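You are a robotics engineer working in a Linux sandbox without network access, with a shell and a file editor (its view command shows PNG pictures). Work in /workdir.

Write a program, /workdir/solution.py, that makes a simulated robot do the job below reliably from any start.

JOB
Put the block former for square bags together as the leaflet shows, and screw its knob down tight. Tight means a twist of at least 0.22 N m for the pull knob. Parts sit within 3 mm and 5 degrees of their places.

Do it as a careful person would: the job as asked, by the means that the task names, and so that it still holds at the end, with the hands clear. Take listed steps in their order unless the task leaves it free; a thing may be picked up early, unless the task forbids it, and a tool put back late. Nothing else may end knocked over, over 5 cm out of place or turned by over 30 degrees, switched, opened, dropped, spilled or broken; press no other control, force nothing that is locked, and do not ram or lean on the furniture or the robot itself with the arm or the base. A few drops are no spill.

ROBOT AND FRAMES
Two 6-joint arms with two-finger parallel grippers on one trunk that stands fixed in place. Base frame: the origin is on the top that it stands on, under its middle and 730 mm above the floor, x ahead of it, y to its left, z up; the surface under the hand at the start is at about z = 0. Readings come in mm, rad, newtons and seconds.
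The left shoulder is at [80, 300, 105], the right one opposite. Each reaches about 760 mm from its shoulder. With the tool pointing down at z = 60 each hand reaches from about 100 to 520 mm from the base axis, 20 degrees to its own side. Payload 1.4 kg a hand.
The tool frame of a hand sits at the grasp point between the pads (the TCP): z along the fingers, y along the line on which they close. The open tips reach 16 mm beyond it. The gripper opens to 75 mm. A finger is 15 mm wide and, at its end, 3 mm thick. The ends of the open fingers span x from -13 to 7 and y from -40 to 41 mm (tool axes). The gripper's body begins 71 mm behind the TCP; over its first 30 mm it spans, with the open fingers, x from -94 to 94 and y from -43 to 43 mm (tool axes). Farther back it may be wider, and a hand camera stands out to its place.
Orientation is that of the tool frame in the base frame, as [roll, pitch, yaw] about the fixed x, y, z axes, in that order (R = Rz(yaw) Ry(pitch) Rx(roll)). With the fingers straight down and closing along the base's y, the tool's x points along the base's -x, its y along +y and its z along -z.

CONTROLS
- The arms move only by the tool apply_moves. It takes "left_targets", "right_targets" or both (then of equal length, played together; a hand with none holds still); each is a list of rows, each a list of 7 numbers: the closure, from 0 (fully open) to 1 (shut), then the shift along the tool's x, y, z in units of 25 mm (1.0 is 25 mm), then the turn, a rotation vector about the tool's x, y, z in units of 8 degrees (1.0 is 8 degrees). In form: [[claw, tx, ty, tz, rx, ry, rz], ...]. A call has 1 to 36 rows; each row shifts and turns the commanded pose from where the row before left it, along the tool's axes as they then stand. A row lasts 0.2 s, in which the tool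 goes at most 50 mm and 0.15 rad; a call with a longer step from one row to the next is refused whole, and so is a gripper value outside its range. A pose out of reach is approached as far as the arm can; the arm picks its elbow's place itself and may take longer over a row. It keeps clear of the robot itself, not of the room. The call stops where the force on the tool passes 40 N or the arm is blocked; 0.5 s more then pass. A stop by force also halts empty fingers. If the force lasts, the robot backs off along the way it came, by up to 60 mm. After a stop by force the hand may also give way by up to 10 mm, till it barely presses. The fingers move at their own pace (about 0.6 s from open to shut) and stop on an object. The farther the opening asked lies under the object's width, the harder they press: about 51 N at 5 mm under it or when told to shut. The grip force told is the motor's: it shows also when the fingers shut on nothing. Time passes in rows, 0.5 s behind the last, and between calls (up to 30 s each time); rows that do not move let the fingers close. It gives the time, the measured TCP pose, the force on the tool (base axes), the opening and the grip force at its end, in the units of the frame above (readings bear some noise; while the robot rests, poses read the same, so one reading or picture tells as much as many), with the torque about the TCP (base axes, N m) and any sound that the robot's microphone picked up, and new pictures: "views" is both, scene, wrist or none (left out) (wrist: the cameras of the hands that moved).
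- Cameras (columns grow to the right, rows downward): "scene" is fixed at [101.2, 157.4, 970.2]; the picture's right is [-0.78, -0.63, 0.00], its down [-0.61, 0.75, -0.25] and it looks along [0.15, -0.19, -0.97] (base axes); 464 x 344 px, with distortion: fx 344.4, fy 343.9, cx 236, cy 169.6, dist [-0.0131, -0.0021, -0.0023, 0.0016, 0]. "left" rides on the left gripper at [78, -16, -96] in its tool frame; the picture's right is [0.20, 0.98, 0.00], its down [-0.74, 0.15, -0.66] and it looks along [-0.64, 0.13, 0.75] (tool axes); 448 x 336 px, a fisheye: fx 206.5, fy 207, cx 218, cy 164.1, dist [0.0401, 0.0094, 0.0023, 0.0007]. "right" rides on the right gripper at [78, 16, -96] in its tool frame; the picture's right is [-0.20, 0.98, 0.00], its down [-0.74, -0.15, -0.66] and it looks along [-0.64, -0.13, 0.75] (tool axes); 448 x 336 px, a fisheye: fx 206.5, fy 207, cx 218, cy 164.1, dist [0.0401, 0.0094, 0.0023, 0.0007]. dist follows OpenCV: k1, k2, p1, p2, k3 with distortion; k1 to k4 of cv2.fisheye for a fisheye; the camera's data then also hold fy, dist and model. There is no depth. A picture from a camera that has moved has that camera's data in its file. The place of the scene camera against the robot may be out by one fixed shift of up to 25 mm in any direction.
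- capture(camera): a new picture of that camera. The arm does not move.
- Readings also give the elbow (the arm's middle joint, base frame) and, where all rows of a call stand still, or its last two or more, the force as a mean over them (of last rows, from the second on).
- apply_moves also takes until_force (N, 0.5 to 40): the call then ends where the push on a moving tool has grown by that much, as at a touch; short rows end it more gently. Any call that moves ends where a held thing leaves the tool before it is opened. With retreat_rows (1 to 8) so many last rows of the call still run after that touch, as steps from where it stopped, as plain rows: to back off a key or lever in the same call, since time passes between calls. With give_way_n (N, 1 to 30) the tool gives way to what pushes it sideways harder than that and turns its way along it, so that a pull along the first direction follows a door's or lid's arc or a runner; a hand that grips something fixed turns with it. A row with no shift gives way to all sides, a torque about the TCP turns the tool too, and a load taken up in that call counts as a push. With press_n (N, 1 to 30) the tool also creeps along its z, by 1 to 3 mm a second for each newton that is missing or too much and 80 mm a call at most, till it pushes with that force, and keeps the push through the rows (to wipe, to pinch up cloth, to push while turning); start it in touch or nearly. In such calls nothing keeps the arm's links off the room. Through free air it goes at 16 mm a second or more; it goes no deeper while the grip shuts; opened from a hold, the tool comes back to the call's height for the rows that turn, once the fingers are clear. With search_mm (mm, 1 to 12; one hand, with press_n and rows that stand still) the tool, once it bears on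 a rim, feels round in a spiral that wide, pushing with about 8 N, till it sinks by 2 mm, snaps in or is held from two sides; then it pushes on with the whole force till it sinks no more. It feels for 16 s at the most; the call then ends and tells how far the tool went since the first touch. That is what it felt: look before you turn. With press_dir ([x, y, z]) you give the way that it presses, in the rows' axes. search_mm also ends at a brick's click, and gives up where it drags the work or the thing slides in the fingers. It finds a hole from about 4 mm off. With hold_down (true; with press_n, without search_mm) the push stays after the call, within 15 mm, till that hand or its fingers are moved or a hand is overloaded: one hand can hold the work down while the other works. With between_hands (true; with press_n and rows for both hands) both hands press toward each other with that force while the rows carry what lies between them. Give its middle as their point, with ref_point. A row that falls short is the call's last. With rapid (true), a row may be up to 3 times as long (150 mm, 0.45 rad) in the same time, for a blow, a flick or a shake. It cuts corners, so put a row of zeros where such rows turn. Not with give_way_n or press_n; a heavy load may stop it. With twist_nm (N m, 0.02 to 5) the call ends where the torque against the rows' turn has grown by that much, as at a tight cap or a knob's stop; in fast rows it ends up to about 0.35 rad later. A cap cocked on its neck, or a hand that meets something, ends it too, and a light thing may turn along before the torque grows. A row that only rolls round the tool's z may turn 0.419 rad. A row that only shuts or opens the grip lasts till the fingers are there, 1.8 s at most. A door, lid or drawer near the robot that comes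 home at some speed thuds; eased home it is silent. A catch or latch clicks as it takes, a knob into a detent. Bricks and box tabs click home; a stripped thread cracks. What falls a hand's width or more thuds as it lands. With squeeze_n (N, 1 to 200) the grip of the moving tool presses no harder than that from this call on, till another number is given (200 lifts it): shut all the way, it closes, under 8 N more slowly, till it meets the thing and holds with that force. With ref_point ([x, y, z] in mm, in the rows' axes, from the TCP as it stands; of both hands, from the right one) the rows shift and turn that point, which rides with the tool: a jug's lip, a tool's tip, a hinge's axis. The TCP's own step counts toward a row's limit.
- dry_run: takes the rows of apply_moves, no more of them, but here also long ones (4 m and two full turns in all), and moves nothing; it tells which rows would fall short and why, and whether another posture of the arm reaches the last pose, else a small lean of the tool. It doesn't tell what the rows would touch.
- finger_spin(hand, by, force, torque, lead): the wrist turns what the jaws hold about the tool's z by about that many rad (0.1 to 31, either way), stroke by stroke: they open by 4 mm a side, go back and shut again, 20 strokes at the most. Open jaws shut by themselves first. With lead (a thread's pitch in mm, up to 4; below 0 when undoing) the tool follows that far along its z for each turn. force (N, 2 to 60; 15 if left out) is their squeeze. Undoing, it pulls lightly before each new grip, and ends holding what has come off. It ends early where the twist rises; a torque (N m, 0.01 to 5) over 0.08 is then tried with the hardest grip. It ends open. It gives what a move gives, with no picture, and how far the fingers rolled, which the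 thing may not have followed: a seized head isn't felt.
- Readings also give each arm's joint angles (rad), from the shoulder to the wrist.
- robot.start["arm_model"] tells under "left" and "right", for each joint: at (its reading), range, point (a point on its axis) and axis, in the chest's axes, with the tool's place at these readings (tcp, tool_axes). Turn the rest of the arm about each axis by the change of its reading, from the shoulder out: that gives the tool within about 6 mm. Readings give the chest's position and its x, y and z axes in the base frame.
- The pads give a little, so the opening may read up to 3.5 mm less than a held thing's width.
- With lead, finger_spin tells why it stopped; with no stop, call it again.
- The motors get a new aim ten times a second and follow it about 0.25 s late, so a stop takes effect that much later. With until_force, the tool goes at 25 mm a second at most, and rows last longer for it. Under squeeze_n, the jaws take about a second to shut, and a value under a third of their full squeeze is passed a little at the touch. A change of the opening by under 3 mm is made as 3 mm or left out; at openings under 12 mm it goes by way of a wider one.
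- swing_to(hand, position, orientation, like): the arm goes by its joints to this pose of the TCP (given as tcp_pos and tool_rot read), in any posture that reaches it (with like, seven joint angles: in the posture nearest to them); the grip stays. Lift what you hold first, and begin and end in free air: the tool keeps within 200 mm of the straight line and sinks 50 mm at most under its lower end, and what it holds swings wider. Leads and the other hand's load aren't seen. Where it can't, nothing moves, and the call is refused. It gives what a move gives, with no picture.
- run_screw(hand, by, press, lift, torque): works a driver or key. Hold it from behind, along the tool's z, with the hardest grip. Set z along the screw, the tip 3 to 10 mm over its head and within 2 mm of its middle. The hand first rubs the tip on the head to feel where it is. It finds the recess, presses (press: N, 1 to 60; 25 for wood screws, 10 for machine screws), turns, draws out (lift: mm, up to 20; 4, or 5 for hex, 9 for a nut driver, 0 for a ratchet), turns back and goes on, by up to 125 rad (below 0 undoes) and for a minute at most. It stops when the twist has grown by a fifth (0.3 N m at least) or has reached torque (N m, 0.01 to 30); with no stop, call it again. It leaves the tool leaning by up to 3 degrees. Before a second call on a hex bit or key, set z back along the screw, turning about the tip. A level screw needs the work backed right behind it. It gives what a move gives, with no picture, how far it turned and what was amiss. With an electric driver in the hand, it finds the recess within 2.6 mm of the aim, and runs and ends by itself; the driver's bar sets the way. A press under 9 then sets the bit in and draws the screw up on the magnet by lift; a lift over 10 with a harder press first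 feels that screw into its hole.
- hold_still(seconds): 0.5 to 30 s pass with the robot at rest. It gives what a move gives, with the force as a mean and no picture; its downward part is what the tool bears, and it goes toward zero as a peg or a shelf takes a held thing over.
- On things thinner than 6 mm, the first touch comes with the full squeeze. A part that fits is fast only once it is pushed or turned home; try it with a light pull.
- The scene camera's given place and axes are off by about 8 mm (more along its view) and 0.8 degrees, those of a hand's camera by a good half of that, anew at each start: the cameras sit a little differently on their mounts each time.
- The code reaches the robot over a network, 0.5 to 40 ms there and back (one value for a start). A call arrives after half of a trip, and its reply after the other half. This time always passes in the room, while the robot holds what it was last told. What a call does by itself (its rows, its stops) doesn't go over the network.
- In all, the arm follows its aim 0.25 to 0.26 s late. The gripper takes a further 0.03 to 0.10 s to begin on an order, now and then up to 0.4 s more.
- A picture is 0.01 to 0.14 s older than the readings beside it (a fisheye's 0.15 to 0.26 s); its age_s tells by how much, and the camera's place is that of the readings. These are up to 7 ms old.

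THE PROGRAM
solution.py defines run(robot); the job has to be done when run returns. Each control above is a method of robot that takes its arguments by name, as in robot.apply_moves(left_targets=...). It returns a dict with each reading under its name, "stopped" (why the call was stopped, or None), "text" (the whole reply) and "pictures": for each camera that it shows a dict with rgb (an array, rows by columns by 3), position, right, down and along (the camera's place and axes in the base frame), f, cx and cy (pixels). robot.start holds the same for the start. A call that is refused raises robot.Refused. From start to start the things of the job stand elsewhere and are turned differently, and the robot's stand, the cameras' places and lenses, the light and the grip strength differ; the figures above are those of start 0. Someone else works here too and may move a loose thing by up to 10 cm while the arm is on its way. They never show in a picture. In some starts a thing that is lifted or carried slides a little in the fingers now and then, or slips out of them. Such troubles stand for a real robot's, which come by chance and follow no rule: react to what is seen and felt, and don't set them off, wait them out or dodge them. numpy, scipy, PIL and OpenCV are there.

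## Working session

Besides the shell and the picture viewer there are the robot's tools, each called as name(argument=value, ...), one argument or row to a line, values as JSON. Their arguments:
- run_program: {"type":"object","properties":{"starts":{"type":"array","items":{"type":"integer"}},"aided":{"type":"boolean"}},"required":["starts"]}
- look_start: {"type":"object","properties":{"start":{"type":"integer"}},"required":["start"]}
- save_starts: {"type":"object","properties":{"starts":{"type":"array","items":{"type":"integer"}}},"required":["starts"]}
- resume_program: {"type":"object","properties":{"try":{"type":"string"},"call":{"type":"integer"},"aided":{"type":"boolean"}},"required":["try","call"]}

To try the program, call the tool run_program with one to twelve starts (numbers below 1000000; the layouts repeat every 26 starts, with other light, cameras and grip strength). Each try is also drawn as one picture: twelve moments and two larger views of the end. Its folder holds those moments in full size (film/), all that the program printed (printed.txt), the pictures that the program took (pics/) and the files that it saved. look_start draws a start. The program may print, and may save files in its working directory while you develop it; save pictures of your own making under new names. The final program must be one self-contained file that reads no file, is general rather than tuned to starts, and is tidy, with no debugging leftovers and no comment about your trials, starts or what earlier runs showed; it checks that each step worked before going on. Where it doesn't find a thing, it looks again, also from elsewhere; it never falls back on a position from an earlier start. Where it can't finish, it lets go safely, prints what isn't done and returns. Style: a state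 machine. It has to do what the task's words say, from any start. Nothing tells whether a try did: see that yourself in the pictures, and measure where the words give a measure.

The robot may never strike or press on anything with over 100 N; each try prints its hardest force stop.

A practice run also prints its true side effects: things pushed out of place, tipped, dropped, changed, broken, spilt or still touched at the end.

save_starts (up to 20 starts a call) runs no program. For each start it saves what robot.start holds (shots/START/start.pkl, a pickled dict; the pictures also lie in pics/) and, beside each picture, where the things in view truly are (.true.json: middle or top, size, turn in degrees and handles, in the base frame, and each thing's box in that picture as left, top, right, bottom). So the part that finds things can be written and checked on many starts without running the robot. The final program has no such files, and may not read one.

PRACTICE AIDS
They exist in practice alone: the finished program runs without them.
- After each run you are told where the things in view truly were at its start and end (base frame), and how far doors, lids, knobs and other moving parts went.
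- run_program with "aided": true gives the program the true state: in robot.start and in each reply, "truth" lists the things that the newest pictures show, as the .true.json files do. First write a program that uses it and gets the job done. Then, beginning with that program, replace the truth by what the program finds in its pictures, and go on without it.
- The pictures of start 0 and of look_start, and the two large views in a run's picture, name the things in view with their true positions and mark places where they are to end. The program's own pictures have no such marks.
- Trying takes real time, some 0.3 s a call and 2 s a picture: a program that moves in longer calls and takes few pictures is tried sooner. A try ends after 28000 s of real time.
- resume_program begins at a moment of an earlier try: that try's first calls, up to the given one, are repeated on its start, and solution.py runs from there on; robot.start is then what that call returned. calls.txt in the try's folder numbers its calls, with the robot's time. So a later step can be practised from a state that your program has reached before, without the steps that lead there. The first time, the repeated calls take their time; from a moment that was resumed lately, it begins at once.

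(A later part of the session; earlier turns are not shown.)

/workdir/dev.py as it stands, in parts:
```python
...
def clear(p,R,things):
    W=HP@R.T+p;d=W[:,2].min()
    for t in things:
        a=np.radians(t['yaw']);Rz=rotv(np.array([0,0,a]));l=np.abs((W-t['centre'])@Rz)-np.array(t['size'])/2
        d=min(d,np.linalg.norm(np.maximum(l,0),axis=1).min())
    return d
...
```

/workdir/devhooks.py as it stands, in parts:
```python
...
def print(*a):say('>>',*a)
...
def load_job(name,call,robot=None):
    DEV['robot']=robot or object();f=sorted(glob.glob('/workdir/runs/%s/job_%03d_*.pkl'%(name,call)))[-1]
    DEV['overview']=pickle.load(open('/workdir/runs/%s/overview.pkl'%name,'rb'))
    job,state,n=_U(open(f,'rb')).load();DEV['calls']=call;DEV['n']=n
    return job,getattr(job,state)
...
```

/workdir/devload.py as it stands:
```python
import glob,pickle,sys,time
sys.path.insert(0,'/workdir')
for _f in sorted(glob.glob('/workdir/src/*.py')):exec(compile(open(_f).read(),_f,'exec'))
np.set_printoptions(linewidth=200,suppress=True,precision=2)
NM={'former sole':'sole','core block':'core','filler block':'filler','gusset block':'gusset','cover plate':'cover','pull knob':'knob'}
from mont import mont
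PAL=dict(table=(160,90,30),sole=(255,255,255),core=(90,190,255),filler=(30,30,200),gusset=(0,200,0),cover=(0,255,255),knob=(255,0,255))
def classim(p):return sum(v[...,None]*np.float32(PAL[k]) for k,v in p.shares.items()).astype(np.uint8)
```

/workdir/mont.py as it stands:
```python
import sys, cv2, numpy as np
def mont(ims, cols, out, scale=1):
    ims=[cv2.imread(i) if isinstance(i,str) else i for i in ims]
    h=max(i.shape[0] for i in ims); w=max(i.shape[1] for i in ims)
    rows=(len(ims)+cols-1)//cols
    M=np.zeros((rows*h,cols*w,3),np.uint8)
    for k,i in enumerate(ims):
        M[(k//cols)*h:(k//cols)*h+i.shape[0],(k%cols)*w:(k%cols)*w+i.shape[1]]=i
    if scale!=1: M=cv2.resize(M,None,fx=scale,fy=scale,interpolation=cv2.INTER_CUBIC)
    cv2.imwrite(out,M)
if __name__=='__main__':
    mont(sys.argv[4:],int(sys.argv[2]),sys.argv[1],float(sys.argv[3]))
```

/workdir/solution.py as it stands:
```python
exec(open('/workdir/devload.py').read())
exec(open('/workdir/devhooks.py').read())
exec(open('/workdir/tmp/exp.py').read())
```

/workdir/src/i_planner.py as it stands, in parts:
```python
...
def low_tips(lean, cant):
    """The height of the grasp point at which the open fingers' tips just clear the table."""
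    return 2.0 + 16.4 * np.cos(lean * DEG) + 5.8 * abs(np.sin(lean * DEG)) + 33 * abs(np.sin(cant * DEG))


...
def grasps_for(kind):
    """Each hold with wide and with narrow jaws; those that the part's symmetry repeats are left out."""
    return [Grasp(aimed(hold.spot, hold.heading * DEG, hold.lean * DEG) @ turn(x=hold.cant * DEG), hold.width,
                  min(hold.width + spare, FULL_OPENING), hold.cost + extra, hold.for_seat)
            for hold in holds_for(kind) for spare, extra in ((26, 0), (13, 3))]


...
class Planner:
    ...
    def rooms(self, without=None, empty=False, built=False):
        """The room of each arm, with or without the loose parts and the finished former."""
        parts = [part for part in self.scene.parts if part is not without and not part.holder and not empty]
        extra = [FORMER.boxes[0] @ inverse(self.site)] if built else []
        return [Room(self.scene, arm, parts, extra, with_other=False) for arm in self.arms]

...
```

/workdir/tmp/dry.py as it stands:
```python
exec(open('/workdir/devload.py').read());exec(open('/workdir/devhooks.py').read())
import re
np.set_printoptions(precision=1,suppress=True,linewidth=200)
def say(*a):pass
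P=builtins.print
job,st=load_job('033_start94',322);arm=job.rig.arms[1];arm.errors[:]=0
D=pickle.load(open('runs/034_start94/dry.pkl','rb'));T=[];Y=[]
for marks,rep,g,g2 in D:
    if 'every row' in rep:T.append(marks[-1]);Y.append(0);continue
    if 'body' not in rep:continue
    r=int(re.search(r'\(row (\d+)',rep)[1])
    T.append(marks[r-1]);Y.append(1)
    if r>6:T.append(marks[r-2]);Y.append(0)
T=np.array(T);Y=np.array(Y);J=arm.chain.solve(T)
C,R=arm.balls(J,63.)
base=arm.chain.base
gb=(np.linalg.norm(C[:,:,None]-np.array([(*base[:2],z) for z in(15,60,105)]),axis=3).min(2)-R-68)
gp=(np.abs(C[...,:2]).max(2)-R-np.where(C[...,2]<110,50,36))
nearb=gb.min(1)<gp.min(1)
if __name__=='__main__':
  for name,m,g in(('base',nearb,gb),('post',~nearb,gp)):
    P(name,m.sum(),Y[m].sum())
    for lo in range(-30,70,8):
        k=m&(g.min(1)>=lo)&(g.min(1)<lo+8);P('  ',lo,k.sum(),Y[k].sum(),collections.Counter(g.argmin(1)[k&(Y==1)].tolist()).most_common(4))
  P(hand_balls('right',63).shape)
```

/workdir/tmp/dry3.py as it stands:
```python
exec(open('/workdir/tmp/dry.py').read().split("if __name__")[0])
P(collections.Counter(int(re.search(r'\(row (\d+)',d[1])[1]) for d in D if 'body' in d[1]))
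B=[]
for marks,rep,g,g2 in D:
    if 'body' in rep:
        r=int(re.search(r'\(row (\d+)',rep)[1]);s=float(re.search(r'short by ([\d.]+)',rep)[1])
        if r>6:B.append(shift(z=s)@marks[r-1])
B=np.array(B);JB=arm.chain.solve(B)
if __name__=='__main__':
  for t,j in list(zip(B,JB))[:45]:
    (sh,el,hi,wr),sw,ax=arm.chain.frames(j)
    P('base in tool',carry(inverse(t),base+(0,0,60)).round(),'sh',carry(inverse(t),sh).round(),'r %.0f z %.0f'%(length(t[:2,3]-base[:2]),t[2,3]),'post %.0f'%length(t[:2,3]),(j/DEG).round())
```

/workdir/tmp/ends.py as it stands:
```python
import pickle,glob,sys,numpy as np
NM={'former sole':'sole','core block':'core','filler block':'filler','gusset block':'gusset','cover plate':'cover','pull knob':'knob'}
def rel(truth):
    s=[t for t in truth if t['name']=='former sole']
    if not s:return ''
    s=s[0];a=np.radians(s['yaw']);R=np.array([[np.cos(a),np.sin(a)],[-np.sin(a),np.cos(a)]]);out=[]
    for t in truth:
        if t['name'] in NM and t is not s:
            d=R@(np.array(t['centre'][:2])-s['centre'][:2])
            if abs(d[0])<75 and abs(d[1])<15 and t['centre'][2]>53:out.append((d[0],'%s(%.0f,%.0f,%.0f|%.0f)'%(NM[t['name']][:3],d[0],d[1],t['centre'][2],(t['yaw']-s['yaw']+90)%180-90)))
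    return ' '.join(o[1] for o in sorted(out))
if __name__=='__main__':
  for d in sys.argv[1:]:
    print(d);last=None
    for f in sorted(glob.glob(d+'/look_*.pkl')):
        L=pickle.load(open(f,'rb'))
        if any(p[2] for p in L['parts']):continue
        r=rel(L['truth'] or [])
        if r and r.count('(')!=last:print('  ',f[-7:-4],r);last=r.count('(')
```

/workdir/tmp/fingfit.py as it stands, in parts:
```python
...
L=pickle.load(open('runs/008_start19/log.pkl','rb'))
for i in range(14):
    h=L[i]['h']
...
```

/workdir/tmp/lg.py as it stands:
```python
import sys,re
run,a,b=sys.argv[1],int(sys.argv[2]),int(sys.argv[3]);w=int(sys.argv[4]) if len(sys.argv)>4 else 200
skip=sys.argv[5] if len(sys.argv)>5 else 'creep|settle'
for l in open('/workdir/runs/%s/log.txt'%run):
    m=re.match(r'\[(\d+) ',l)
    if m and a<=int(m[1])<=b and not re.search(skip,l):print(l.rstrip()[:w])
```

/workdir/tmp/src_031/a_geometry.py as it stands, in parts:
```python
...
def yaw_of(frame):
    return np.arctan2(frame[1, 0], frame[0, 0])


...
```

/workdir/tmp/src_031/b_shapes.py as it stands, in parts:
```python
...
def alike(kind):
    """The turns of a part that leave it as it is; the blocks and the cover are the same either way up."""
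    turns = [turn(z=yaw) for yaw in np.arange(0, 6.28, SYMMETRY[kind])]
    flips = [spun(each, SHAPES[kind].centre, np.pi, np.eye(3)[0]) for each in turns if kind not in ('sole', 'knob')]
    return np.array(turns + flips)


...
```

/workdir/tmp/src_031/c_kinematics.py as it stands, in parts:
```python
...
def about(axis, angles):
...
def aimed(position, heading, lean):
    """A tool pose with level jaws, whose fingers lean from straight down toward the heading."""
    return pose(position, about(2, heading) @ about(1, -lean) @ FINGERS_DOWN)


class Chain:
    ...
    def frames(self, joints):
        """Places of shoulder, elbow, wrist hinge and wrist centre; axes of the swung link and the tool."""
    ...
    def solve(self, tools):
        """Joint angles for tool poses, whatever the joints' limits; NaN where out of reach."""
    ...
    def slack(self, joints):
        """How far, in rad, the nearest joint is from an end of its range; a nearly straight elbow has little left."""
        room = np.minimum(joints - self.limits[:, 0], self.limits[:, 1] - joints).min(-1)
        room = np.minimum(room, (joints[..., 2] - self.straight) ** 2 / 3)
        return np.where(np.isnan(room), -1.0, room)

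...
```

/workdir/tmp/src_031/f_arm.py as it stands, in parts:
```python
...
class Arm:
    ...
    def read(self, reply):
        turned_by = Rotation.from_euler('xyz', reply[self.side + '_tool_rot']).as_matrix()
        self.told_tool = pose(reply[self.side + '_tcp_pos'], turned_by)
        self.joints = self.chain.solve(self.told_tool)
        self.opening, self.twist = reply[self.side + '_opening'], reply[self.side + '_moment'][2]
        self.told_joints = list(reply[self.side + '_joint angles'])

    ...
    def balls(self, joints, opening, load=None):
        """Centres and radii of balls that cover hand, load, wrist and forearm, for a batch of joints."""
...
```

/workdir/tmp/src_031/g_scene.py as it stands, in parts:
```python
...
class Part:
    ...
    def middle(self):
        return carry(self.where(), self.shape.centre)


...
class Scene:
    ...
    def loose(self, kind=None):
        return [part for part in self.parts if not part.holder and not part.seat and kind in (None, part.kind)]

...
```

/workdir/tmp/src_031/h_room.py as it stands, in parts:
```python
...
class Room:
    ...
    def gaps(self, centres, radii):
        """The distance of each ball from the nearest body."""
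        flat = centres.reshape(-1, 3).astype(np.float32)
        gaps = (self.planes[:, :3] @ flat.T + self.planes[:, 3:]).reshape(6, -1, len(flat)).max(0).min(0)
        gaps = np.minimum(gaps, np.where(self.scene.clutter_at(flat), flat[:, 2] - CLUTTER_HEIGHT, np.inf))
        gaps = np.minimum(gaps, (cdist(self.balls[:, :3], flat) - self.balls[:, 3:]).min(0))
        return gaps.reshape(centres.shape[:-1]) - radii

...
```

```bash
cd /workdir && export OMP_NUM_THREADS=1; cat > tmp/x.py <<'E'
exec(open('/workdir/devload.py').read());exec(open('/workdir/devhooks.py').read())
def say(*a):pass
P=builtins.print
job,st=load_job('033_start94',322);sc=job.scene;pl=job.planner
for p in sc.parts:P(p.kind,p.seat,p.middle().round(),round(yaw_of(p.frame)/DEG))
part=sc.loose('cover')[0];G=grasps_for('cover');pl.shunned.clear()
P(SHAPES['cover'].low,SHAPES['cover'].high)
for room in pl.rooms(part):
    arm=room.arm;fr=part.frame@alike('cover')
    for k,f in enumerate(fr):
      for lean in(-15,0,10,22,36,45,55):
        o=[]
        for x in(-40,0,40):
            t=f@aimed((x,0,low_tips(lean,0)),0,lean*DEG);j=arm.solve(t[None]);s=arm.chain.slack(j)[0]
            c,r=arm.balls(np.nan_to_num(j),76.);g=room.gaps(c,r)[0];h=(c[0,:,2]-r)
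            o.append('s%.2f g%.0f(%d) low%.0f'%(s,g.min(),g.argmin(),h[r>14].min()))
        P(arm.side,k,lean,' | '.join(o))
E
python3 tmp/x.py; python3 tmp/lg.py 033_start94 300 345 170
```

```text
gusset first gusset [219. -83.  57.] -74
sole sole [204. -29.  63.] -75
core core [203. -29.  57.] -74
knob None [465. -26.  17.] 12
filler second filler [194.   5.  57.] 106
gusset second gusset [188.  26.  56.] 106
filler first filler [213. -63.  57.] -74
cover None [ 149. -231.    6.] 116
[-69.6 -25.    0. ] [69.6 25.  12. ]
left 0 -15 s-0.80 g-19(23) low59 | s-0.77 g-39(0) low59 | s-0.74 g-4(74) low59
left 0 0 s-1.00 g82(0) low318 | s-0.79 g-39(1) low82 | s-0.76 g7(74) low82
left 0 10 s-1.00 g82(0) low318 | s-1.00 g82(0) low318 | s-0.79 g5(63) low82
left 0 22 s-1.00 g82(0) low318 | s-1.00 g82(0) low318 | s-1.00 g82(0) low318
left 0 36 s-1.00 g82(0) low318 | s-1.00 g82(0) low318 | s-1.00 g82(0) low318
left 0 45 s-1.00 g82(0) low318 | s-1.00 g82(0) low318 | s-1.00 g82(0) low318
left 0 55 s-1.00 g82(0) low318 | s-1.00 g82(0) low318 | s-1.00 g82(0) low318
left 1 -15 s-1.00 g82(0) low318 | s-1.00 g82(0) low318 | s-1.00 g82(0) low318
left 1 0 s-1.00 g82(0) low318 | s-1.00 g82(0) low318 | s-1.00 g82(0) low318
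left 1 10 s0.03 g-12(48) low82 | s-1.00 g82(0) low318 | s-1.00 g82(0) low318
left 1 22 s0.28 g-8(48) low60 | s0.09 g-39(26) low60 | s-1.00 g82(0) low318
left 1 36 s0.59 g-2(74) low29 | s0.40 g-34(29) low29 | s0.20 g-19(47) low29
left 1 45 s0.80 g-4(73) low7 | s0.60 g-35(29) low7 | s0.40 g-19(46) low7
left 1 55 s1.02 g-11(73) low-18 | s0.82 g-36(29) low-18 | s0.61 g-18(45) low-18
left 2 -15 s-1.00 g82(0) low318 | s-1.00 g82(0) low318 | s-1.01 g-16(75) low-275
left 2 0 s-1.00 g82(0) low318 | s-1.00 g82(0) low318 | s-1.00 g82(0) low318
left 2 10 s-1.00 g82(0) low318 | s-1.00 g82(0) low318 | s-1.00 g82(0) low318
left 2 22 s-1.00 g82(0) low318 | s-1.00 g82(0) low318 | s-1.00 g82(0) low318
left 2 36 s-1.00 g82(0) low318 | s-1.00 g82(0) low318 | s-1.00 g82(0) low318
left 2 45 s-1.00 g82(0) low318 | s-1.00 g82(0) low318 | s-1.00 g82(0) low318
left 2 55 s-1.00 g82(0) low318 | s-1.00 g82(0) low318 | s-1.00 g82(0) low318
left 3 -15 s-1.00 g82(0) low318 | s-1.00 g82(0) low318 | s-1.00 g82(0) low318
left 3 0 s-1.00 g82(0) low318 | s-1.00 g82(0) low318 | s-1.00 g82(0) low318
left 3 10 s-1.00 g82(0) low318 | s-1.00 g82(0) low318 | s-1.00 g82(0) low318
left 3 22 s-1.00 g82(0) low318 | s-1.00 g82(0) low318 | s-1.00 g82(0) low318
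left 3 36 s-0.75 g-11(75) low-274 | s-1.00 g82(0) low318 | s-1.00 g82(0) low318
left 3 45 s-0.77 g-16(75) low-255 | s-0.80 g-131(20) low-254 | s-1.00 g82(0) low318
left 3 55 s-0.81 g-22(75) low-226 | s-0.84 g-87(12) low-226 | s-0.86 g-127(20) low-226
right 0 -15 s0.42 g-19(23) low58 | s0.50 g-39(0) low58 | s0.52 g9(70) low58
right 0 0 s0.41 g-18(22) low81 | s0.44 g-40(1) low81 | s0.51 g6(68) low81
right 0 10 s0.42 g-17(22) low82 | s0.43 g-39(2) low82 | s0.46 g5(23) low82
right 0 22 s0.12 g-17(20) low60 | s0.42 g-39(2) low60 | s0.41 g-3(63) low60
right 0 36 s-0.24 g-16(20) low29 | s0.06 g-34(5) low29 | s0.38 g-10(23) low29
right 0 45 s-0.43 g-13(20) low7 | s-0.20 g-35(5) low7 | s0.18 g-14(23) low7
right 0 55 s-0.62 g-7(20) low-18 | s-0.46 g-36(5) low-18 | s-0.17 g-16(23) low-18
right 1 -15 s0.36 g-20(44) low58 | s0.41 g-40(24) low58 | s0.48 g-9(47) low58
right 1 0 s0.35 g-17(44) low81 | s0.40 g-40(25) low81 | s0.44 g-15(47) low81
right 1 10 s0.12 g-12(48) low82 | s0.42 g-40(26) low82 | s0.42 g-17(47) low82
right 1 22 s-0.15 g-8(48) low60 | s0.13 g-40(26) low60 | s0.42 g-19(47) low60
right 1 36 s-0.40 g3(48) low29 | s-0.21 g-40(26) low29 | s0.07 g-19(47) low29
right 1 45 s-0.54 g6(70) low7 | s-0.40 g-35(29) low7 | s-0.18 g-19(46) low7
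right 1 55 s-0.68 g-9(70) low-18 | s-0.58 g-36(29) low-18 | s-0.43 g-18(46) low-18
right 2 -15 s-0.75 g-112(47) low-276 | s-0.80 g-76(39) low-275 | s-0.90 g4(74) low-275
right 2 0 s-0.83 g-261(70) low-293 | s-0.88 g-114(47) low-293 | s-0.97 g-0(75) low-293
right 2 10 s-0.84 g-266(70) low-299 | s-0.90 g-263(70) low-298 | s-0.99 g-16(75) low-298
right 2 22 s-0.76 g-129(44) low-298 | s-0.85 g-265(70) low-298 | s-0.97 g-257(70) low-297
right 2 36 s-0.60 g2(25) low-281 | s-0.67 g-132(44) low-285 | s-0.83 g-253(70) low-287
right 2 45 s-0.47 g2(25) low-262 | s-0.50 g-179(48) low-267 | s-0.66 g-253(70) low-273
right 2 55 s-0.34 g1(26) low-232 | s-0.31 g-127(44) low-237 | s-0.42 g-105(46) low-247
right 3 -15 s-0.76 g-247(70) low-277 | s-0.75 g-112(23) low-276 | s-0.80 g2(2) low-275
right 3 0 s-0.83 g-261(70) low-293 | s-0.83 g-261(70) low-293 | s-0.88 g2(75) low-293
right 3 10 s-0.81 g-271(70) low-298 | s-0.82 g-268(70) low-299 | s-0.88 g-23(75) low-299
right 3 22 s-0.74 g-23(75) low-296 | s-0.74 g-275(70) low-297 | s-0.81 g-268(70) low-298
right 3 36 s-0.62 g10(75) low-278 | s-0.58 g-163(55) low-280 | s-0.62 g-272(70) low-284
right 3 45 s-0.53 g6(74) low-258 | s-0.46 g-131(20) low-260 | s-0.46 g-111(22) low-265
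right 3 55 s-0.42 g-12(75) low-228 | s-0.33 g-87(12) low-230 | s-0.29 g-127(20) low-235
[301 t496] look 62 l fil= s0.81 c0.93 u0, cor= s0.93 c0.89 u1, fil= s0.83 c0.82 u1, gus* s0.86 c0.72 u3, cov s0.96 c0.94 u2 est [21.4  0.5 -0. ] yaw 0.1 | true [21.6 -1. 
[301 t496]   inserted gusset left 1.0 misses 0
[301 t496] STATE release
[305 t501] look 63 l fil= s0.87 c0.86 u1, cor= s0.96 c0.91 u0, fil= s0.88 c0.83 u1, gus= s0.93 c0.90 u1
[305 t501]   MISFIT ccor[0.2, 0.5, 0.3] sfil[0.5, 0.3, 0.4] ffil[0.2, 0.3, 0.4] sgus[0.6, 0.1, 0.5] fgus[0.1, -0.3, 0.3] | TRUE gus(-55,-1,56|0) fil(-34,-1,56|0) cor(1,-0
[305 t501] STATE plan
[305 t501] STATE inspect
[307 t504] look 64 l gus= s0.84 c0.97 u0, fil= s0.80 c0.70 u1, cor= s0.91 c0.86 u1, sol= s0.90 c0.64 u1, fil= s0.78 c0.79 u1, gus= s0.75 c0.85 u0
[309 t508] look 65 l gus= s0.81 c0.98 u2, fil= s0.78 c0.63 u0, cor= s0.81 c0.79 u0, sol= s0.69 c0.09 u4, fil= s0.78 c0.65 u1, gus= s0.86 c0.88 u0
[309 t508]   MISFIT ccor[0.3, 0.3, 1.4] sfil[0.9, 0.2, 1.3] ffil[1.3, 0.2, 1.9] sgus[1.2, -0.1, 1.4] fgus[2.1, -0.4, 1.6] | TRUE gus(-55,-1,56|0) fil(-34,-1,56|0) cor(1,-
[309 t508] STATE plan
[309 t508] >> the right hand takes the cover to a free spot
[309 t508] STATE approach
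[313 t524] look 66 r cov s0.94 c0.95 u1, gus= s0.82 c0.97 u0, fil= s0.87 c0.53 u0, cor= s0.83 c0.80 u0, sol= FAIL s0.53 c-0.29 u2
[313 t524] STATE grasp
[316 t528] look 67 r cov FAIL s0.10 c0.13 u5, gus= s0.78 c0.97 u1, fil= s0.78 c0.49 u1, cor= s0.90 c0.74 u0, sol= s0.62 c-0.28 u3
[316 t528] >> grasp: the cover is no longer seen
[316 t528] STATE recover
[319 t532] STATE review
[322 t545]   FORGET cover [ 103. -161.    6.] None
[322 t545] look 68 l cor= s0.95 c0.92 u0, fil= s0.92 c0.87 u1, gus= s0.90 c0.92 u0, NEW cov[149, -231, 6] up[-0.0, 0.0, 1.0] s0.93 c0.96 r335
[322 t545]   FORGET cover [ 103. -161.    6.] None
[322 t545] STATE plan
[322 t545] >> the right hand takes the cover to a free spot
[322 t545] STATE approach
[326 t561] look 69 r cov s0.92 c0.98 u1, gus= s0.83 c0.96 u0, sol= s0.60 c-0.28 u0
[326 t561] STATE grasp
[328 t564] REACH ["right hand out of reach, approached as far as the arm can: row 3 (row 3: the arm would meet the robot's body; short by 4.0 mm and 0.017 rad)"]
[328 t564] >> grasp: the right arm stopped: out of reach
[328 t564] STATE recover
[332 t569] STATE review
[332 t569]   FORGET cover [ 148. -231.    6.] None
[332 t569] STATE plan
[332 t569] STATE seek
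[335 t582] look 70 l fil= s0.90 c0.87 u1, gus= s0.93 c0.94 u1, NEW cov[148, -231, 6] up[-0.0, 0.0, 1.0] s0.95 c0.93 r312
[335 t582] STATE plan
[335 t582] >> the right hand takes the cover to a free spot
[335 t582] STATE approach
[339 t598] look 71 r cov s0.92 c0.98 u0, gus= s0.84 c0.96 u0, sol= s0.61 c-0.27 u0
[339 t598] STATE grasp
[340 t599] REACH ["right hand out of reach, approached as far as the arm can: row 4 (row 4: the arm would meet the robot's body; short by 3.0 mm and 0.017 rad)"]
[340 t599] >> grasp: the right arm stopped: out of reach
[340 t599] STATE recover
[344 t604] STATE review
[344 t604]   FORGET cover [ 148. -231.    6.] None
[344 t604] STATE plan
[344 t604] STATE seek
```

```bash
cd /workdir && export OMP_NUM_THREADS=1; python3 mont.py tmp/m.png 2 0.7 runs/033_start94/dbg_068.jpg runs/033_start94/dbg_069.jpg; grep -n "clutter" -i src/g_scene.py | head -30
```

```text
10:CLUTTER_HEIGHT = 42.0
147:        self.cluttered = ~self.bare
238:        self.cluttered = cv2.dilate(patches, np.ones((7, 7))) > 0
240:    def clutter_at(self, points):
242:        cells = np.clip(cells, 0, np.array(self.cluttered.shape) - 1)
243:        return self.cluttered[cells[..., 0], cells[..., 1]]
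```

View /workdir/tmp/m.png

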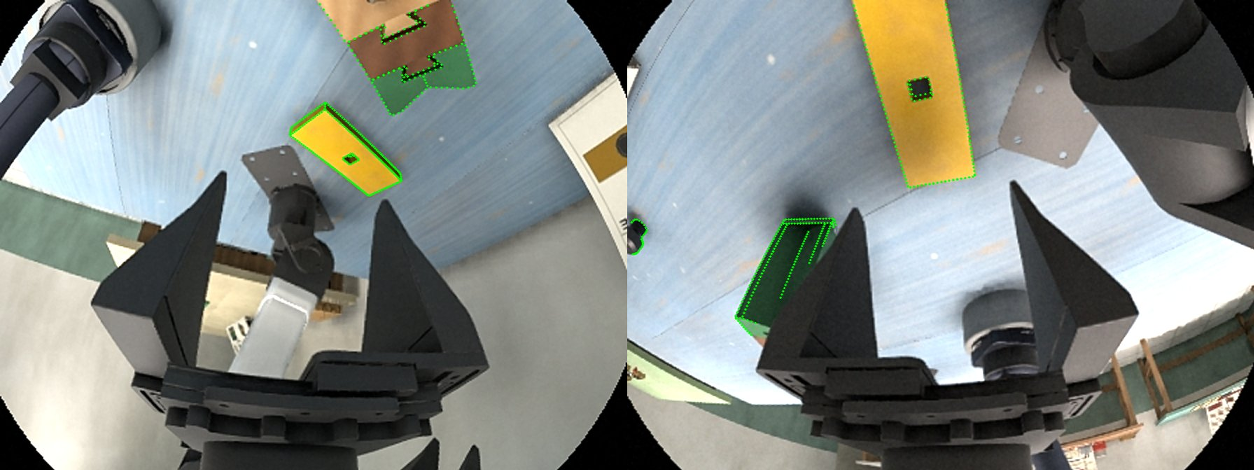

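```bash
cd /workdir && export OMP_NUM_THREADS=1; cat > tmp/dry5.py <<'E'
exec(open('/workdir/tmp/dry3.py').read().split("if __name__=='__main__':\n  for t,j")[0])
from scipy.optimize import least_squares,minimize
near=np.linalg.norm(B[:,:2,3]-base[:2],axis=1)<np.linalg.norm(B[:,:2,3],axis=1)-40
B=B[near];JB=JB[near];P(len(B))
def seg(p,a,b):
    d=b-a;t=np.clip(((p-a)*d).sum(-1)/np.maximum((d*d).sum(-1),1e-9),0,1);return np.linalg.norm(p-a-t[...,None]*d,axis=-1)
def feats(J,Tt,x):
    (sh,el,hi,wr),sw,ax=arm.chain.frames(J)
    across=about(2,-arm.chain.sign*J[:,0])[...,1]
    hb,Rb,Ls,Rs,Ru, z0,rb, cx,cy,cz,rc, fz,fy,rf,bx,by,bz=x
    H=[((-44,0,z),rb) for z in np.linspace(-166,z0,6)]+[((cx,cy,cz),rc)]+[((-44*(-z-0)/70 if z<0 else 0,s*fy,z),rf) for z in np.linspace(-60,fz,4) for s in(1,-1)]
    c=np.array([h[0] for h in H],float);r=np.array([h[1] for h in H])
    c=Tt[:,None,:3,3]+c@Tt[:,:3,:3].transpose(0,2,1)
    g=np.stack([seg(c,base,base+(0,0,hb))-Rb,seg(c,(sh-Ls*across)[:,None],(sh+Ls*across)[:,None])-Rs,seg(c,sh[:,None],el[:,None])-Ru,np.linalg.norm(np.maximum(np.abs(c-base)-(bx,by,bz),0),axis=-1)],-1)-r[:,None]
    return g
best=None
rng=np.random.default_rng(0)
for k in range(30):
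    x0=np.array([60,40,30,40,35,-90,50,78,16,-96,20,10,35,12.,40,100,50])+rng.normal(size=17)*8
    r=least_squares(lambda x:np.r_[feats(JB,B,x).min((1,2)),0.03*(x-x0)],x0,loss='soft_l1',f_scale=3)
    if best is None or r.cost<best.cost:best=r
x=best.x;P(x);e=feats(JB,B,x);m=e.min((1,2));P(np.percentile(m,[1,5,25,50,75,95,99]))
P(collections.Counter(map(tuple,np.array(np.unravel_index(e.reshape(len(e),-1).argmin(1),e.shape[1:])).T.tolist())).most_common())
g=feats(J,T,x).min((1,2))
for lo in range(-20,40,4):
    k=(g>=lo)&(g<lo+4)&nearb;P(lo,k.sum(),Y[k].sum())
E
python3 tmp/dry5.py 2>&1 | cut -c1-250; sed -n 205,245p src/g_scene.py
```

```text
Counter({10: 73, 9: 70, 12: 47, 11: 47, 8: 45, 7: 5})
163
[ 68.5  40.4  27.6  34.8  36.  -90.1   0.   87.1  13.2 -82.6   0.   12.5  60.7   0.   89.3 110.2 146.8]
[-0. -0. -0. -0. -0. -0.  0.]
[((6, 3), 52), ((7, 3), 32), ((8, 3), 29), ((9, 3), 20), ((10, 3), 16), ((11, 3), 5), ((12, 3), 5), ((6, 1), 1), ((11, 2), 1), ((13, 3), 1), ((5, 3), 1)]
-20 0 0
-16 0 0
-12 0 0
-8 0 0
-4 685 215
0 40 4
4 27 1
8 27 3
12 21 2
16 12 0
20 7 0
24 5 0
28 1 0
32 2 0
36 0 0
        part.frame = shift(z=SEATS[seat].place[2, 3] if seat else 0.0) @ at_rest(part.kind, part.where())
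        part.holder, part.seat, part.nearest = None, seat, np.inf
        self.belief.fade(part.slot, 0, doubt_on_table(6, 4))
        if seat:
            self.seated[seat] = part

    def jostle(self, mm, degrees):
        """The former may have been pushed as a whole, and its parts within their play."""
        self.belief.fade(self.seated['sole'].slot, 1, doubt_on_table(mm, degrees))
        for name, seat in SEATS.items():
            if name in self.seated and seat.anchor:
                part, anchor = self.seated[name], self.seated[seat.anchor]
                place = anchor.frame @ inverse(SEATS[seat.anchor].place) @ seat.place
                step = step_between(place, most_like(part.kind, part.frame, place))
                part.frame = place @ nudge(step * (0.5, 0.5, 1, 0.5, 0.5, 1 if seat.anchor == 'sole' else 0.5))
                slopes = np.eye(6)
                slopes[:3, 3:] = np.cross(np.eye(3), part.frame[:3, 3] - anchor.frame[:3, 3]).T
                play = spread_of(seat.play[:3], (0.15, 0.15, seat.play[3]))
                self.belief.tie(part.slot, anchor.slot, slopes, both(part.frame[:3, :3]) * play)

    def table_seen(self):
        seen = np.zeros(TABLE_CELLS.shape[:2], bool)
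        for sight in [self.overview] + self.sights:
            pixels = sight.project(carry(inverse(sight.camera()), TABLE_CELLS))
            seen |= sight.inside(pixels) & (sight.look_up(sight.shares['table'], pixels) > 0.7)
        return seen

    def map_table(self):
        """Where no picture shows the bare table or a known part, something else may be lying."""
        self.bare |= self.table_seen()
        for part in self.loose():
            self.bare |= footprint_gap(part.shape, part.frame, TABLE_CELLS) < 25
        patches = cv2.morphologyEx(np.uint8(~self.bare), cv2.MORPH_OPEN, np.ones((5, 5)))
        self.cluttered = cv2.dilate(patches, np.ones((7, 7))) > 0

    def clutter_at(self, points):
        cells = np.round((points[..., :2] - TABLE_CELLS[0, 0, :2]) / 10).astype(int)
        cells = np.clip(cells, 0, np.array(self.cluttered.shape) - 1)
        return self.cluttered[cells[..., 0], cells[..., 1]]

    def measure_mount(self, sight):
```

```bash
cd /workdir && export OMP_NUM_THREADS=1; python3 - <<'E'
s=open('tmp/dry5.py').read()
s=s.replace("np.linalg.norm(np.maximum(np.abs(c-base)-(bx,by,bz),0),axis=-1)]","sb(np.abs(c-base)-(bx,by,bz))]")
s=s.replace("def feats","def sb(q):return np.linalg.norm(np.maximum(q,0),axis=-1)+np.minimum(q.max(-1),0)\nF=(Y==0)&nearb\ndef feats")
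s=s.replace("np.r_[feats(JB,B,x).min((1,2)),","np.r_[feats(JB,B,x).min((1,2)),np.minimum(feats(J[F],T[F],x).min((1,2)),0),")
s=s.replace("range(30)","range(14)")
open('tmp/dry5.py','w').write(s)
E
python3 tmp/dry5.py 2>&1 | cut -c1-250
```

```text
Counter({10: 73, 9: 70, 12: 47, 11: 47, 8: 45, 7: 5})
163
[  68.7   48.1    9.6   17.6   19.4  -64.2   91.7   91.4   19.4 -104.8   34.3    0.8   40.8   39.9   16.2   77.1   39.4]
[-9.9 -5.6 -1.3  0.9  3.2  9.  11.3]
[((13, 0), 24), ((14, 3), 21), ((6, 1), 21), ((14, 0), 18), ((6, 2), 18), ((13, 3), 14), ((5, 2), 8), ((5, 1), 7), ((3, 1), 5), ((6, 3), 5), ((5, 3), 4), ((5, 0), 3), ((6, 0), 3), ((4, 1), 2), ((14, 2), 2), ((14, 1), 2), ((4, 2), 2), ((13, 1), 1), ((
-20 4 4
-16 13 13
-12 19 13
-8 65 57
-4 105 68
0 136 37
4 117 18
8 78 7
12 53 4
16 53 4
20 44 0
24 28 0
28 23 0
32 20 0
36 22 0
```

```bash
cd /workdir && export OMP_NUM_THREADS=1; python3 - <<'E'
import pickle,collections,re
D=pickle.load(open('runs/034_start94/dry.pkl','rb'))
seen=set()
for m,rep,g,g2 in D:
    k=re.sub(r'[-\d.,]+','#',rep)[:400]
    k=re.sub(r'(# )+','# ',k)
    if k not in seen and len(seen)<7:seen.add(k);print(repr(rep[:700]),'\n')
E
ls runs/034_start94; grep -n "dry_run" -r tmp/*.py | head
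```

```text
'every row is in reach' 

"right hand would fall short: row 9, 10, 11, 12 (row 9: the arm would meet the robot's body; short by 15.0 mm and 0.0 rad; another posture of the arm reaches the last pose)" 

"right hand would fall short: row 9, 10, 11, 12 (row 9: the arm would meet the robot's body; short by 21.0 mm and 0.0 rad; no clear posture reaches the last pose from here; it does with the tool turned by [-0.035, 0.262, -0.017] rad about the base axes)" 

"right hand would fall short: row 9, 10, 11, 12 (row 9: the arm would meet the robot's body; short by 15.0 mm and 0.0 rad; no clear posture reaches the last pose from here)" 

calls.txt
dry.pkl
film
film.png
pics
printed.txt
solution.py
```

```bash
cd /workdir && grep -n "dry_run" -B22 -A8 runs/034_start94/solution.py | tail -45; cat runs/034_start94/printed.txt | head -5; git -C /workdir status 2>&1 | head -1; python3 - <<'E'
import pickle,collections,re
D=pickle.load(open('runs/034_start94/dry.pkl','rb'))
print(collections.Counter(re.sub(r'[-\d.,]+','',rep.split('(')[1].split(';')[0]) if '(' in rep else rep for m,rep,g,g2 in D))
print(sum('another posture' in d[1] for d in D))
E
```

```text
bash: line 139: git: command not found
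Counter({'every row is in reach': 613, "row : the arm would meet the robot's body": 287})
18
```

```bash
cd /workdir && export OMP_NUM_THREADS=1; python3 tmp/dry.py | cut -c1-150; sed -n 1,204p src/g_scene.py
```

```text
base 827 225
   -30 13 11 [(68, 11)]
   -22 77 40 [(68, 40)]
   -14 114 43 [(68, 24), (60, 8), (23, 7), (47, 3)]
   -6 122 46 [(47, 10), (68, 10), (63, 9), (60, 8)]
   2 130 36 [(23, 7), (63, 5), (47, 5), (60, 5)]
   10 143 26 [(63, 6), (68, 5), (47, 3), (23, 3)]
   18 80 14 [(63, 4), (68, 3), (60, 2), (47, 1)]
   26 81 9 [(47, 3), (63, 2), (56, 2), (20, 1)]
   34 45 0 []
   42 22 0 []
   50 0 0 []
   58 0 0 []
   66 0 0 []
post 360 62
   -30 15 5 [(51, 2), (70, 2), (0, 1)]
   -22 55 14 [(51, 3), (20, 2), (70, 2), (49, 2)]
   -14 46 10 [(70, 4), (20, 2), (49, 1), (68, 1)]
   -6 46 9 [(70, 3), (51, 2), (26, 2), (23, 1)]
   2 40 7 [(70, 6), (68, 1)]
   10 63 12 [(70, 10), (68, 1), (44, 1)]
   18 43 3 [(70, 3)]
   26 28 2 [(44, 2)]
   34 17 0 []
   42 7 0 []
   50 0 0 []
   58 0 0 []
   66 0 0 []
(69, 4)
# ----------------------------------------------------------------------------
# What is on the table, as the hand cameras show it
# ----------------------------------------------------------------------------
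ON_TABLE = spread_of((0, 0, 0.1), (0.05, 0.05, 0))
IN_HAND = spread_of((2.0, 0.5, 2.0), (0.7, 2.0, 0.7))
# Ever wilder guesses of how a held part has moved: mm down, mm aside, degrees of swing, and their doubt
SLIPS = [((0, 3, 6, 10), (0,), (0,), 1), ((-4, 0, 5, 10, 16), (-6, 0, 6), range(-24, 25, 8), 4),
         ((0, 8), (0,), range(-96, 97, 8), 4)]
TABLE_CELLS = np.stack(np.meshgrid(np.arange(-100, 900, 10.0), np.arange(-800, 800, 10.0), 0.0, indexing='ij'), -1)[:, :, 0]
CLUTTER_HEIGHT = 42.0


def doubt_on_table(mm, degrees):
    return ON_TABLE + spread_of((mm, mm, 0), (0, 0, degrees))


def lattice(step, count):
    """Level points round the origin, so many steps to each side."""
    return np.array(at_height(itertools.product(step * np.arange(-count, count + 1), repeat=2), 0.0))


def both(matrix):
    return np.kron(np.eye(2), matrix)


def footprint_gap(shape, frame, points):
    """How far, seen from above, points lie outside a shape's bounding box."""
    local = carry(inverse(frame), points * (1, 1, 0) + UP * carry(frame, shape.centre)[2])
    return np.linalg.norm(np.maximum(np.maximum(shape.low - local, local - shape.high), 0), axis=-1)


class Part:
    """A part whose pose is kept in the base frame, or in the tool frame of the arm that holds it."""

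    def __init__(self, kind, frame):
        self.kind, self.shape, self.frame = kind, SHAPES[kind], frame
        self.holder, self.seat = None, None
        self.trust, self.nearest, self.sight, self.match = 0, np.inf, None, None

    def correct(self, step):
        self.frame = pose(self.frame[:3, 3] + step[:3], rotation(step[3:]) @ self.frame[:3, :3])

    def where(self):
        return self.frame if self.holder is None else self.holder.tool() @ self.frame

    def middle(self):
        return carry(self.where(), self.shape.centre)


class Sight(Picture):
    """A picture from a hand camera, with the arm's joints at that moment."""

    def __init__(self, arm, data):
        super().__init__(data, arm.cast)
        self.arm, self.joints = arm, arm.joints
        self.explanations, self.former_missed = {}, False
        self.hand = hand_shape(round(arm.opening * 2) / 2)
        self.hand_depth = self.depth_map([self.own_hand()])
        self.open_view = self.usable & (cv2.dilate(np.isfinite(self.hand_depth).astype(np.uint8), np.ones((5, 5))) == 0)

    def camera(self):
        return self.arm.tool(self.joints) @ self.arm.mount()

    def own_hand(self):
        return self.hand, inverse(self.arm.mount())

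    def frame_of(self, part):
        if part.holder is self.arm:
            return inverse(self.arm.mount()) @ part.frame
        return inverse(self.camera()) @ part.where()

    def camera_slopes(self):
        """How the camera moves, in its own axes, with each of the arm's errors."""
        camera, errors, slopes = self.camera(), self.arm.errors, []
        for index in range(len(errors)):
            errors[index] += 1e-4
            slopes.append(step_between(camera, self.camera()) / 1e-4)
            errors[index] -= 1e-4
        return np.array(slopes).T

    def slopes(self, frame, camera_slopes, part=None, in_hand=False):
        """How a thing seen at this pose moves, in its own axes, with all that the filter estimates."""
        slopes = np.zeros((6, len(self.arm.rig.belief.spread)))
        moved = np.vstack([camera_slopes[:3] + np.cross(camera_slopes[3:].T, frame[:3, 3]).T, camera_slopes[3:]])
        used = MOUNT if in_hand else slice(None)
        slopes[:, self.arm.slot[used]] = -(both(frame[:3, :3].T) @ moved)[:, used]
        if part is not None:
            slopes[:, part.slot] = both(part.frame[:3, :3].T)
        return slopes

    def patches(self, kind, ignored=False):
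        """Area and middle of each patch that has a part's colour."""
        mask = np.uint8((self.shares[kind] > 0.5) & self.open_view & np.logical_not(ignored))
        _, _, stats, centres = cv2.connectedComponentsWithStats(cv2.morphologyEx(mask, cv2.MORPH_OPEN, np.ones((3, 3))))
        return [(area, tuple(centre.round())) for area, centre in zip(stats[1:, cv2.CC_STAT_AREA], centres[1:]) if area > 30]

    def agreement(self, kind, window=slice(None)):
        """1 where a part's colour shows, -1 where the table does, and a little under 0 for anything else."""
        return 1.25 * self.shares[kind][window] - 0.75 * self.shares['table'][window] - 0.25

    def overlay(self, kind, frame, hidden, reach):
        """Slide a part's silhouette over its colour: best score, its pixel shift, and the share in view."""
        window, depth = self.silhouette(SHAPES[kind], frame, reach + 4)
        body = np.isfinite(depth)
        if body.sum() < 12:
            return 0.0, np.zeros(2), 0.0
        ring = (cv2.dilate(body.astype(np.uint8), np.ones((7, 7))) > 0) & ~body
        if kind == 'sole':
            body[body] = carry(inverse(frame), self.pixel_rays[window][body] * depth[body, None])[:, 2] < PLATE_HEIGHT + 1
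        body = cv2.erode(body.astype(np.uint8), np.ones((3, 3))) > 0
        shown = self.usable[window] & (hidden[window] > np.where(np.isfinite(depth), depth, depth.min()) - 2)
        scores = sum(cv2.matchTemplate(np.pad(gain * shown, reach).astype(np.float32), mask.astype(np.float32), cv2.TM_CCORR)
                     for gain, mask in ((self.agreement(kind, window), body), (-0.6 * self.shares[kind][window], ring)))
        row, column = np.unravel_index(scores.argmax(), scores.shape)
        return scores.max(), np.array([column, row]) - reach, (body & shown).sum()

    def locate(self, kind, guesses, spread, others, tries=1, slide=True):
        """The best match for a part, starting from those of the guessed poses that fit its colour best."""
        shape = SHAPES[kind]
        hidden = np.minimum(self.hand_depth, self.depth_map(others, self.window(shape, guesses[0], 60)))
        starts = []
        for guess in guesses:
            moves = np.vstack([edge_slopes(self, guess, shape.centre[None], normal[None])[0] for normal in np.eye(2)])
            doubt = moves @ spread @ moves.T
            reach = int(min(40, 3 * np.sqrt(np.trace(doubt))))
            score, moved, _ = self.overlay(kind, guess, hidden, reach * (slide and reach > 2))
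            starts.append((score, guess, guess @ nudge(spread @ moves.T @ np.linalg.solve(doubt, moved))))
        starts.sort(key=lambda start: -start[0])
        reaches = (5, 3, 2, 2) if reach > 2 else (3, 2, 2)
        best = None
        for _, guess, start in starts[:tries]:
            match = Match(self, shape, guess, spread, start, others + [self.own_hand()], reaches)
            score, _, match.area = self.overlay(kind, match.frame, hidden, 0)
            match.colour = score / max(match.area, 1)
            match.merit = match.support + 0.5 * match.colour - 0.002 * match.surprise
            if best is None or match.merit > best.merit:
                best = match
        return best


class Scene:
    def __init__(self, rig):
        self.rig, self.belief = rig, rig.belief
        self.parts, self.seated, self.sights = [], {}, []
        self.leaflet, self.wall, self.shaken = None, None, False
        self.bare = np.zeros(TABLE_CELLS.shape[:2], bool)
        self.cluttered = ~self.bare
        overview = rig.robot.start['pictures']['scene']
        self.overview = Picture(overview, colour_cast(overview['rgb']))

    def bodies(self, sight, without=None):
        """All known things but one, in the frame of a camera."""
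        bodies = [(part.shape, sight.frame_of(part)) for part in self.parts if part is not without]
        if self.leaflet is not None:
            bodies.append((LEAFLET, inverse(sight.camera()) @ self.leaflet))
        other = sight.arm.other
        return bodies + [(hand_shape(round(other.opening)), inverse(sight.camera()) @ other.tool())]

    def loose(self, kind=None):
        return [part for part in self.parts if not part.holder and not part.seat and kind in (None, part.kind)]

    def free_seats(self, kind=None):
        return [name for name, seat in SEATS.items() if name not in self.seated and kind in (None, seat.kind)]

    def missing(self):
        """The kinds of which fewer parts are known than the former needs."""
        return list(collections.Counter(seat.kind for seat in SEATS.values())
                    - collections.Counter(part.kind for part in self.parts))

    def doubtful_seats(self):
        """The seats into which a lost part may have dropped, with the pose that it would have there."""
        return [(name, self.seated['sole'].frame @ SEATS[name].place) for name in self.free_seats()
                if SEATS[name].kind in self.missing() and SEATS[name].anchor in self.seated]

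    def misfit(self, name):
        """How far a seated part is from its place on the sole: mm aside, mm up, and degrees."""
        part, place = self.seated[name], self.seated['sole'].frame @ SEATS[name].place
        step = step_between(place, most_like(part.kind, part.frame, place))
        return np.array([length(step[:2]), step[2], length(step[3:]) / DEG])

    def look(self, arm, search=False):
        sight = Sight(arm, arm.picture())
        self.study(sight, search or bool(self.missing()))
        return sight

    def forget(self, part):
        self.parts = [other for other in self.parts if other is not part]
        self.seated.pop(part.seat, None)
        part.seat = None

    def take(self, part, arm):
        """The jaws have shut on a part, which squares it up between them."""
        frame = inverse(arm.tool()) @ part.frame
        nearest = frame[:3, np.abs(frame[1, :3]).argmax()]
        square = np.cross(nearest * np.sign(nearest[1]), (0, 1, 0))
        frame = pose(matrix=rotation(square)) @ frame
        part.frame = shift(y=-carry(frame, part.shape.centre)[1]) @ frame
        self.seated.pop(part.seat, None)
        part.holder, part.seat, arm.load = arm, None, part
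        self.belief.fade(part.slot, 0, 1.5 * IN_HAND)

    def let_go(self, arm, seat=None):
        """The part in the hand now rests on the table, or in the named seat."""
        part, arm.load = arm.load, None
```

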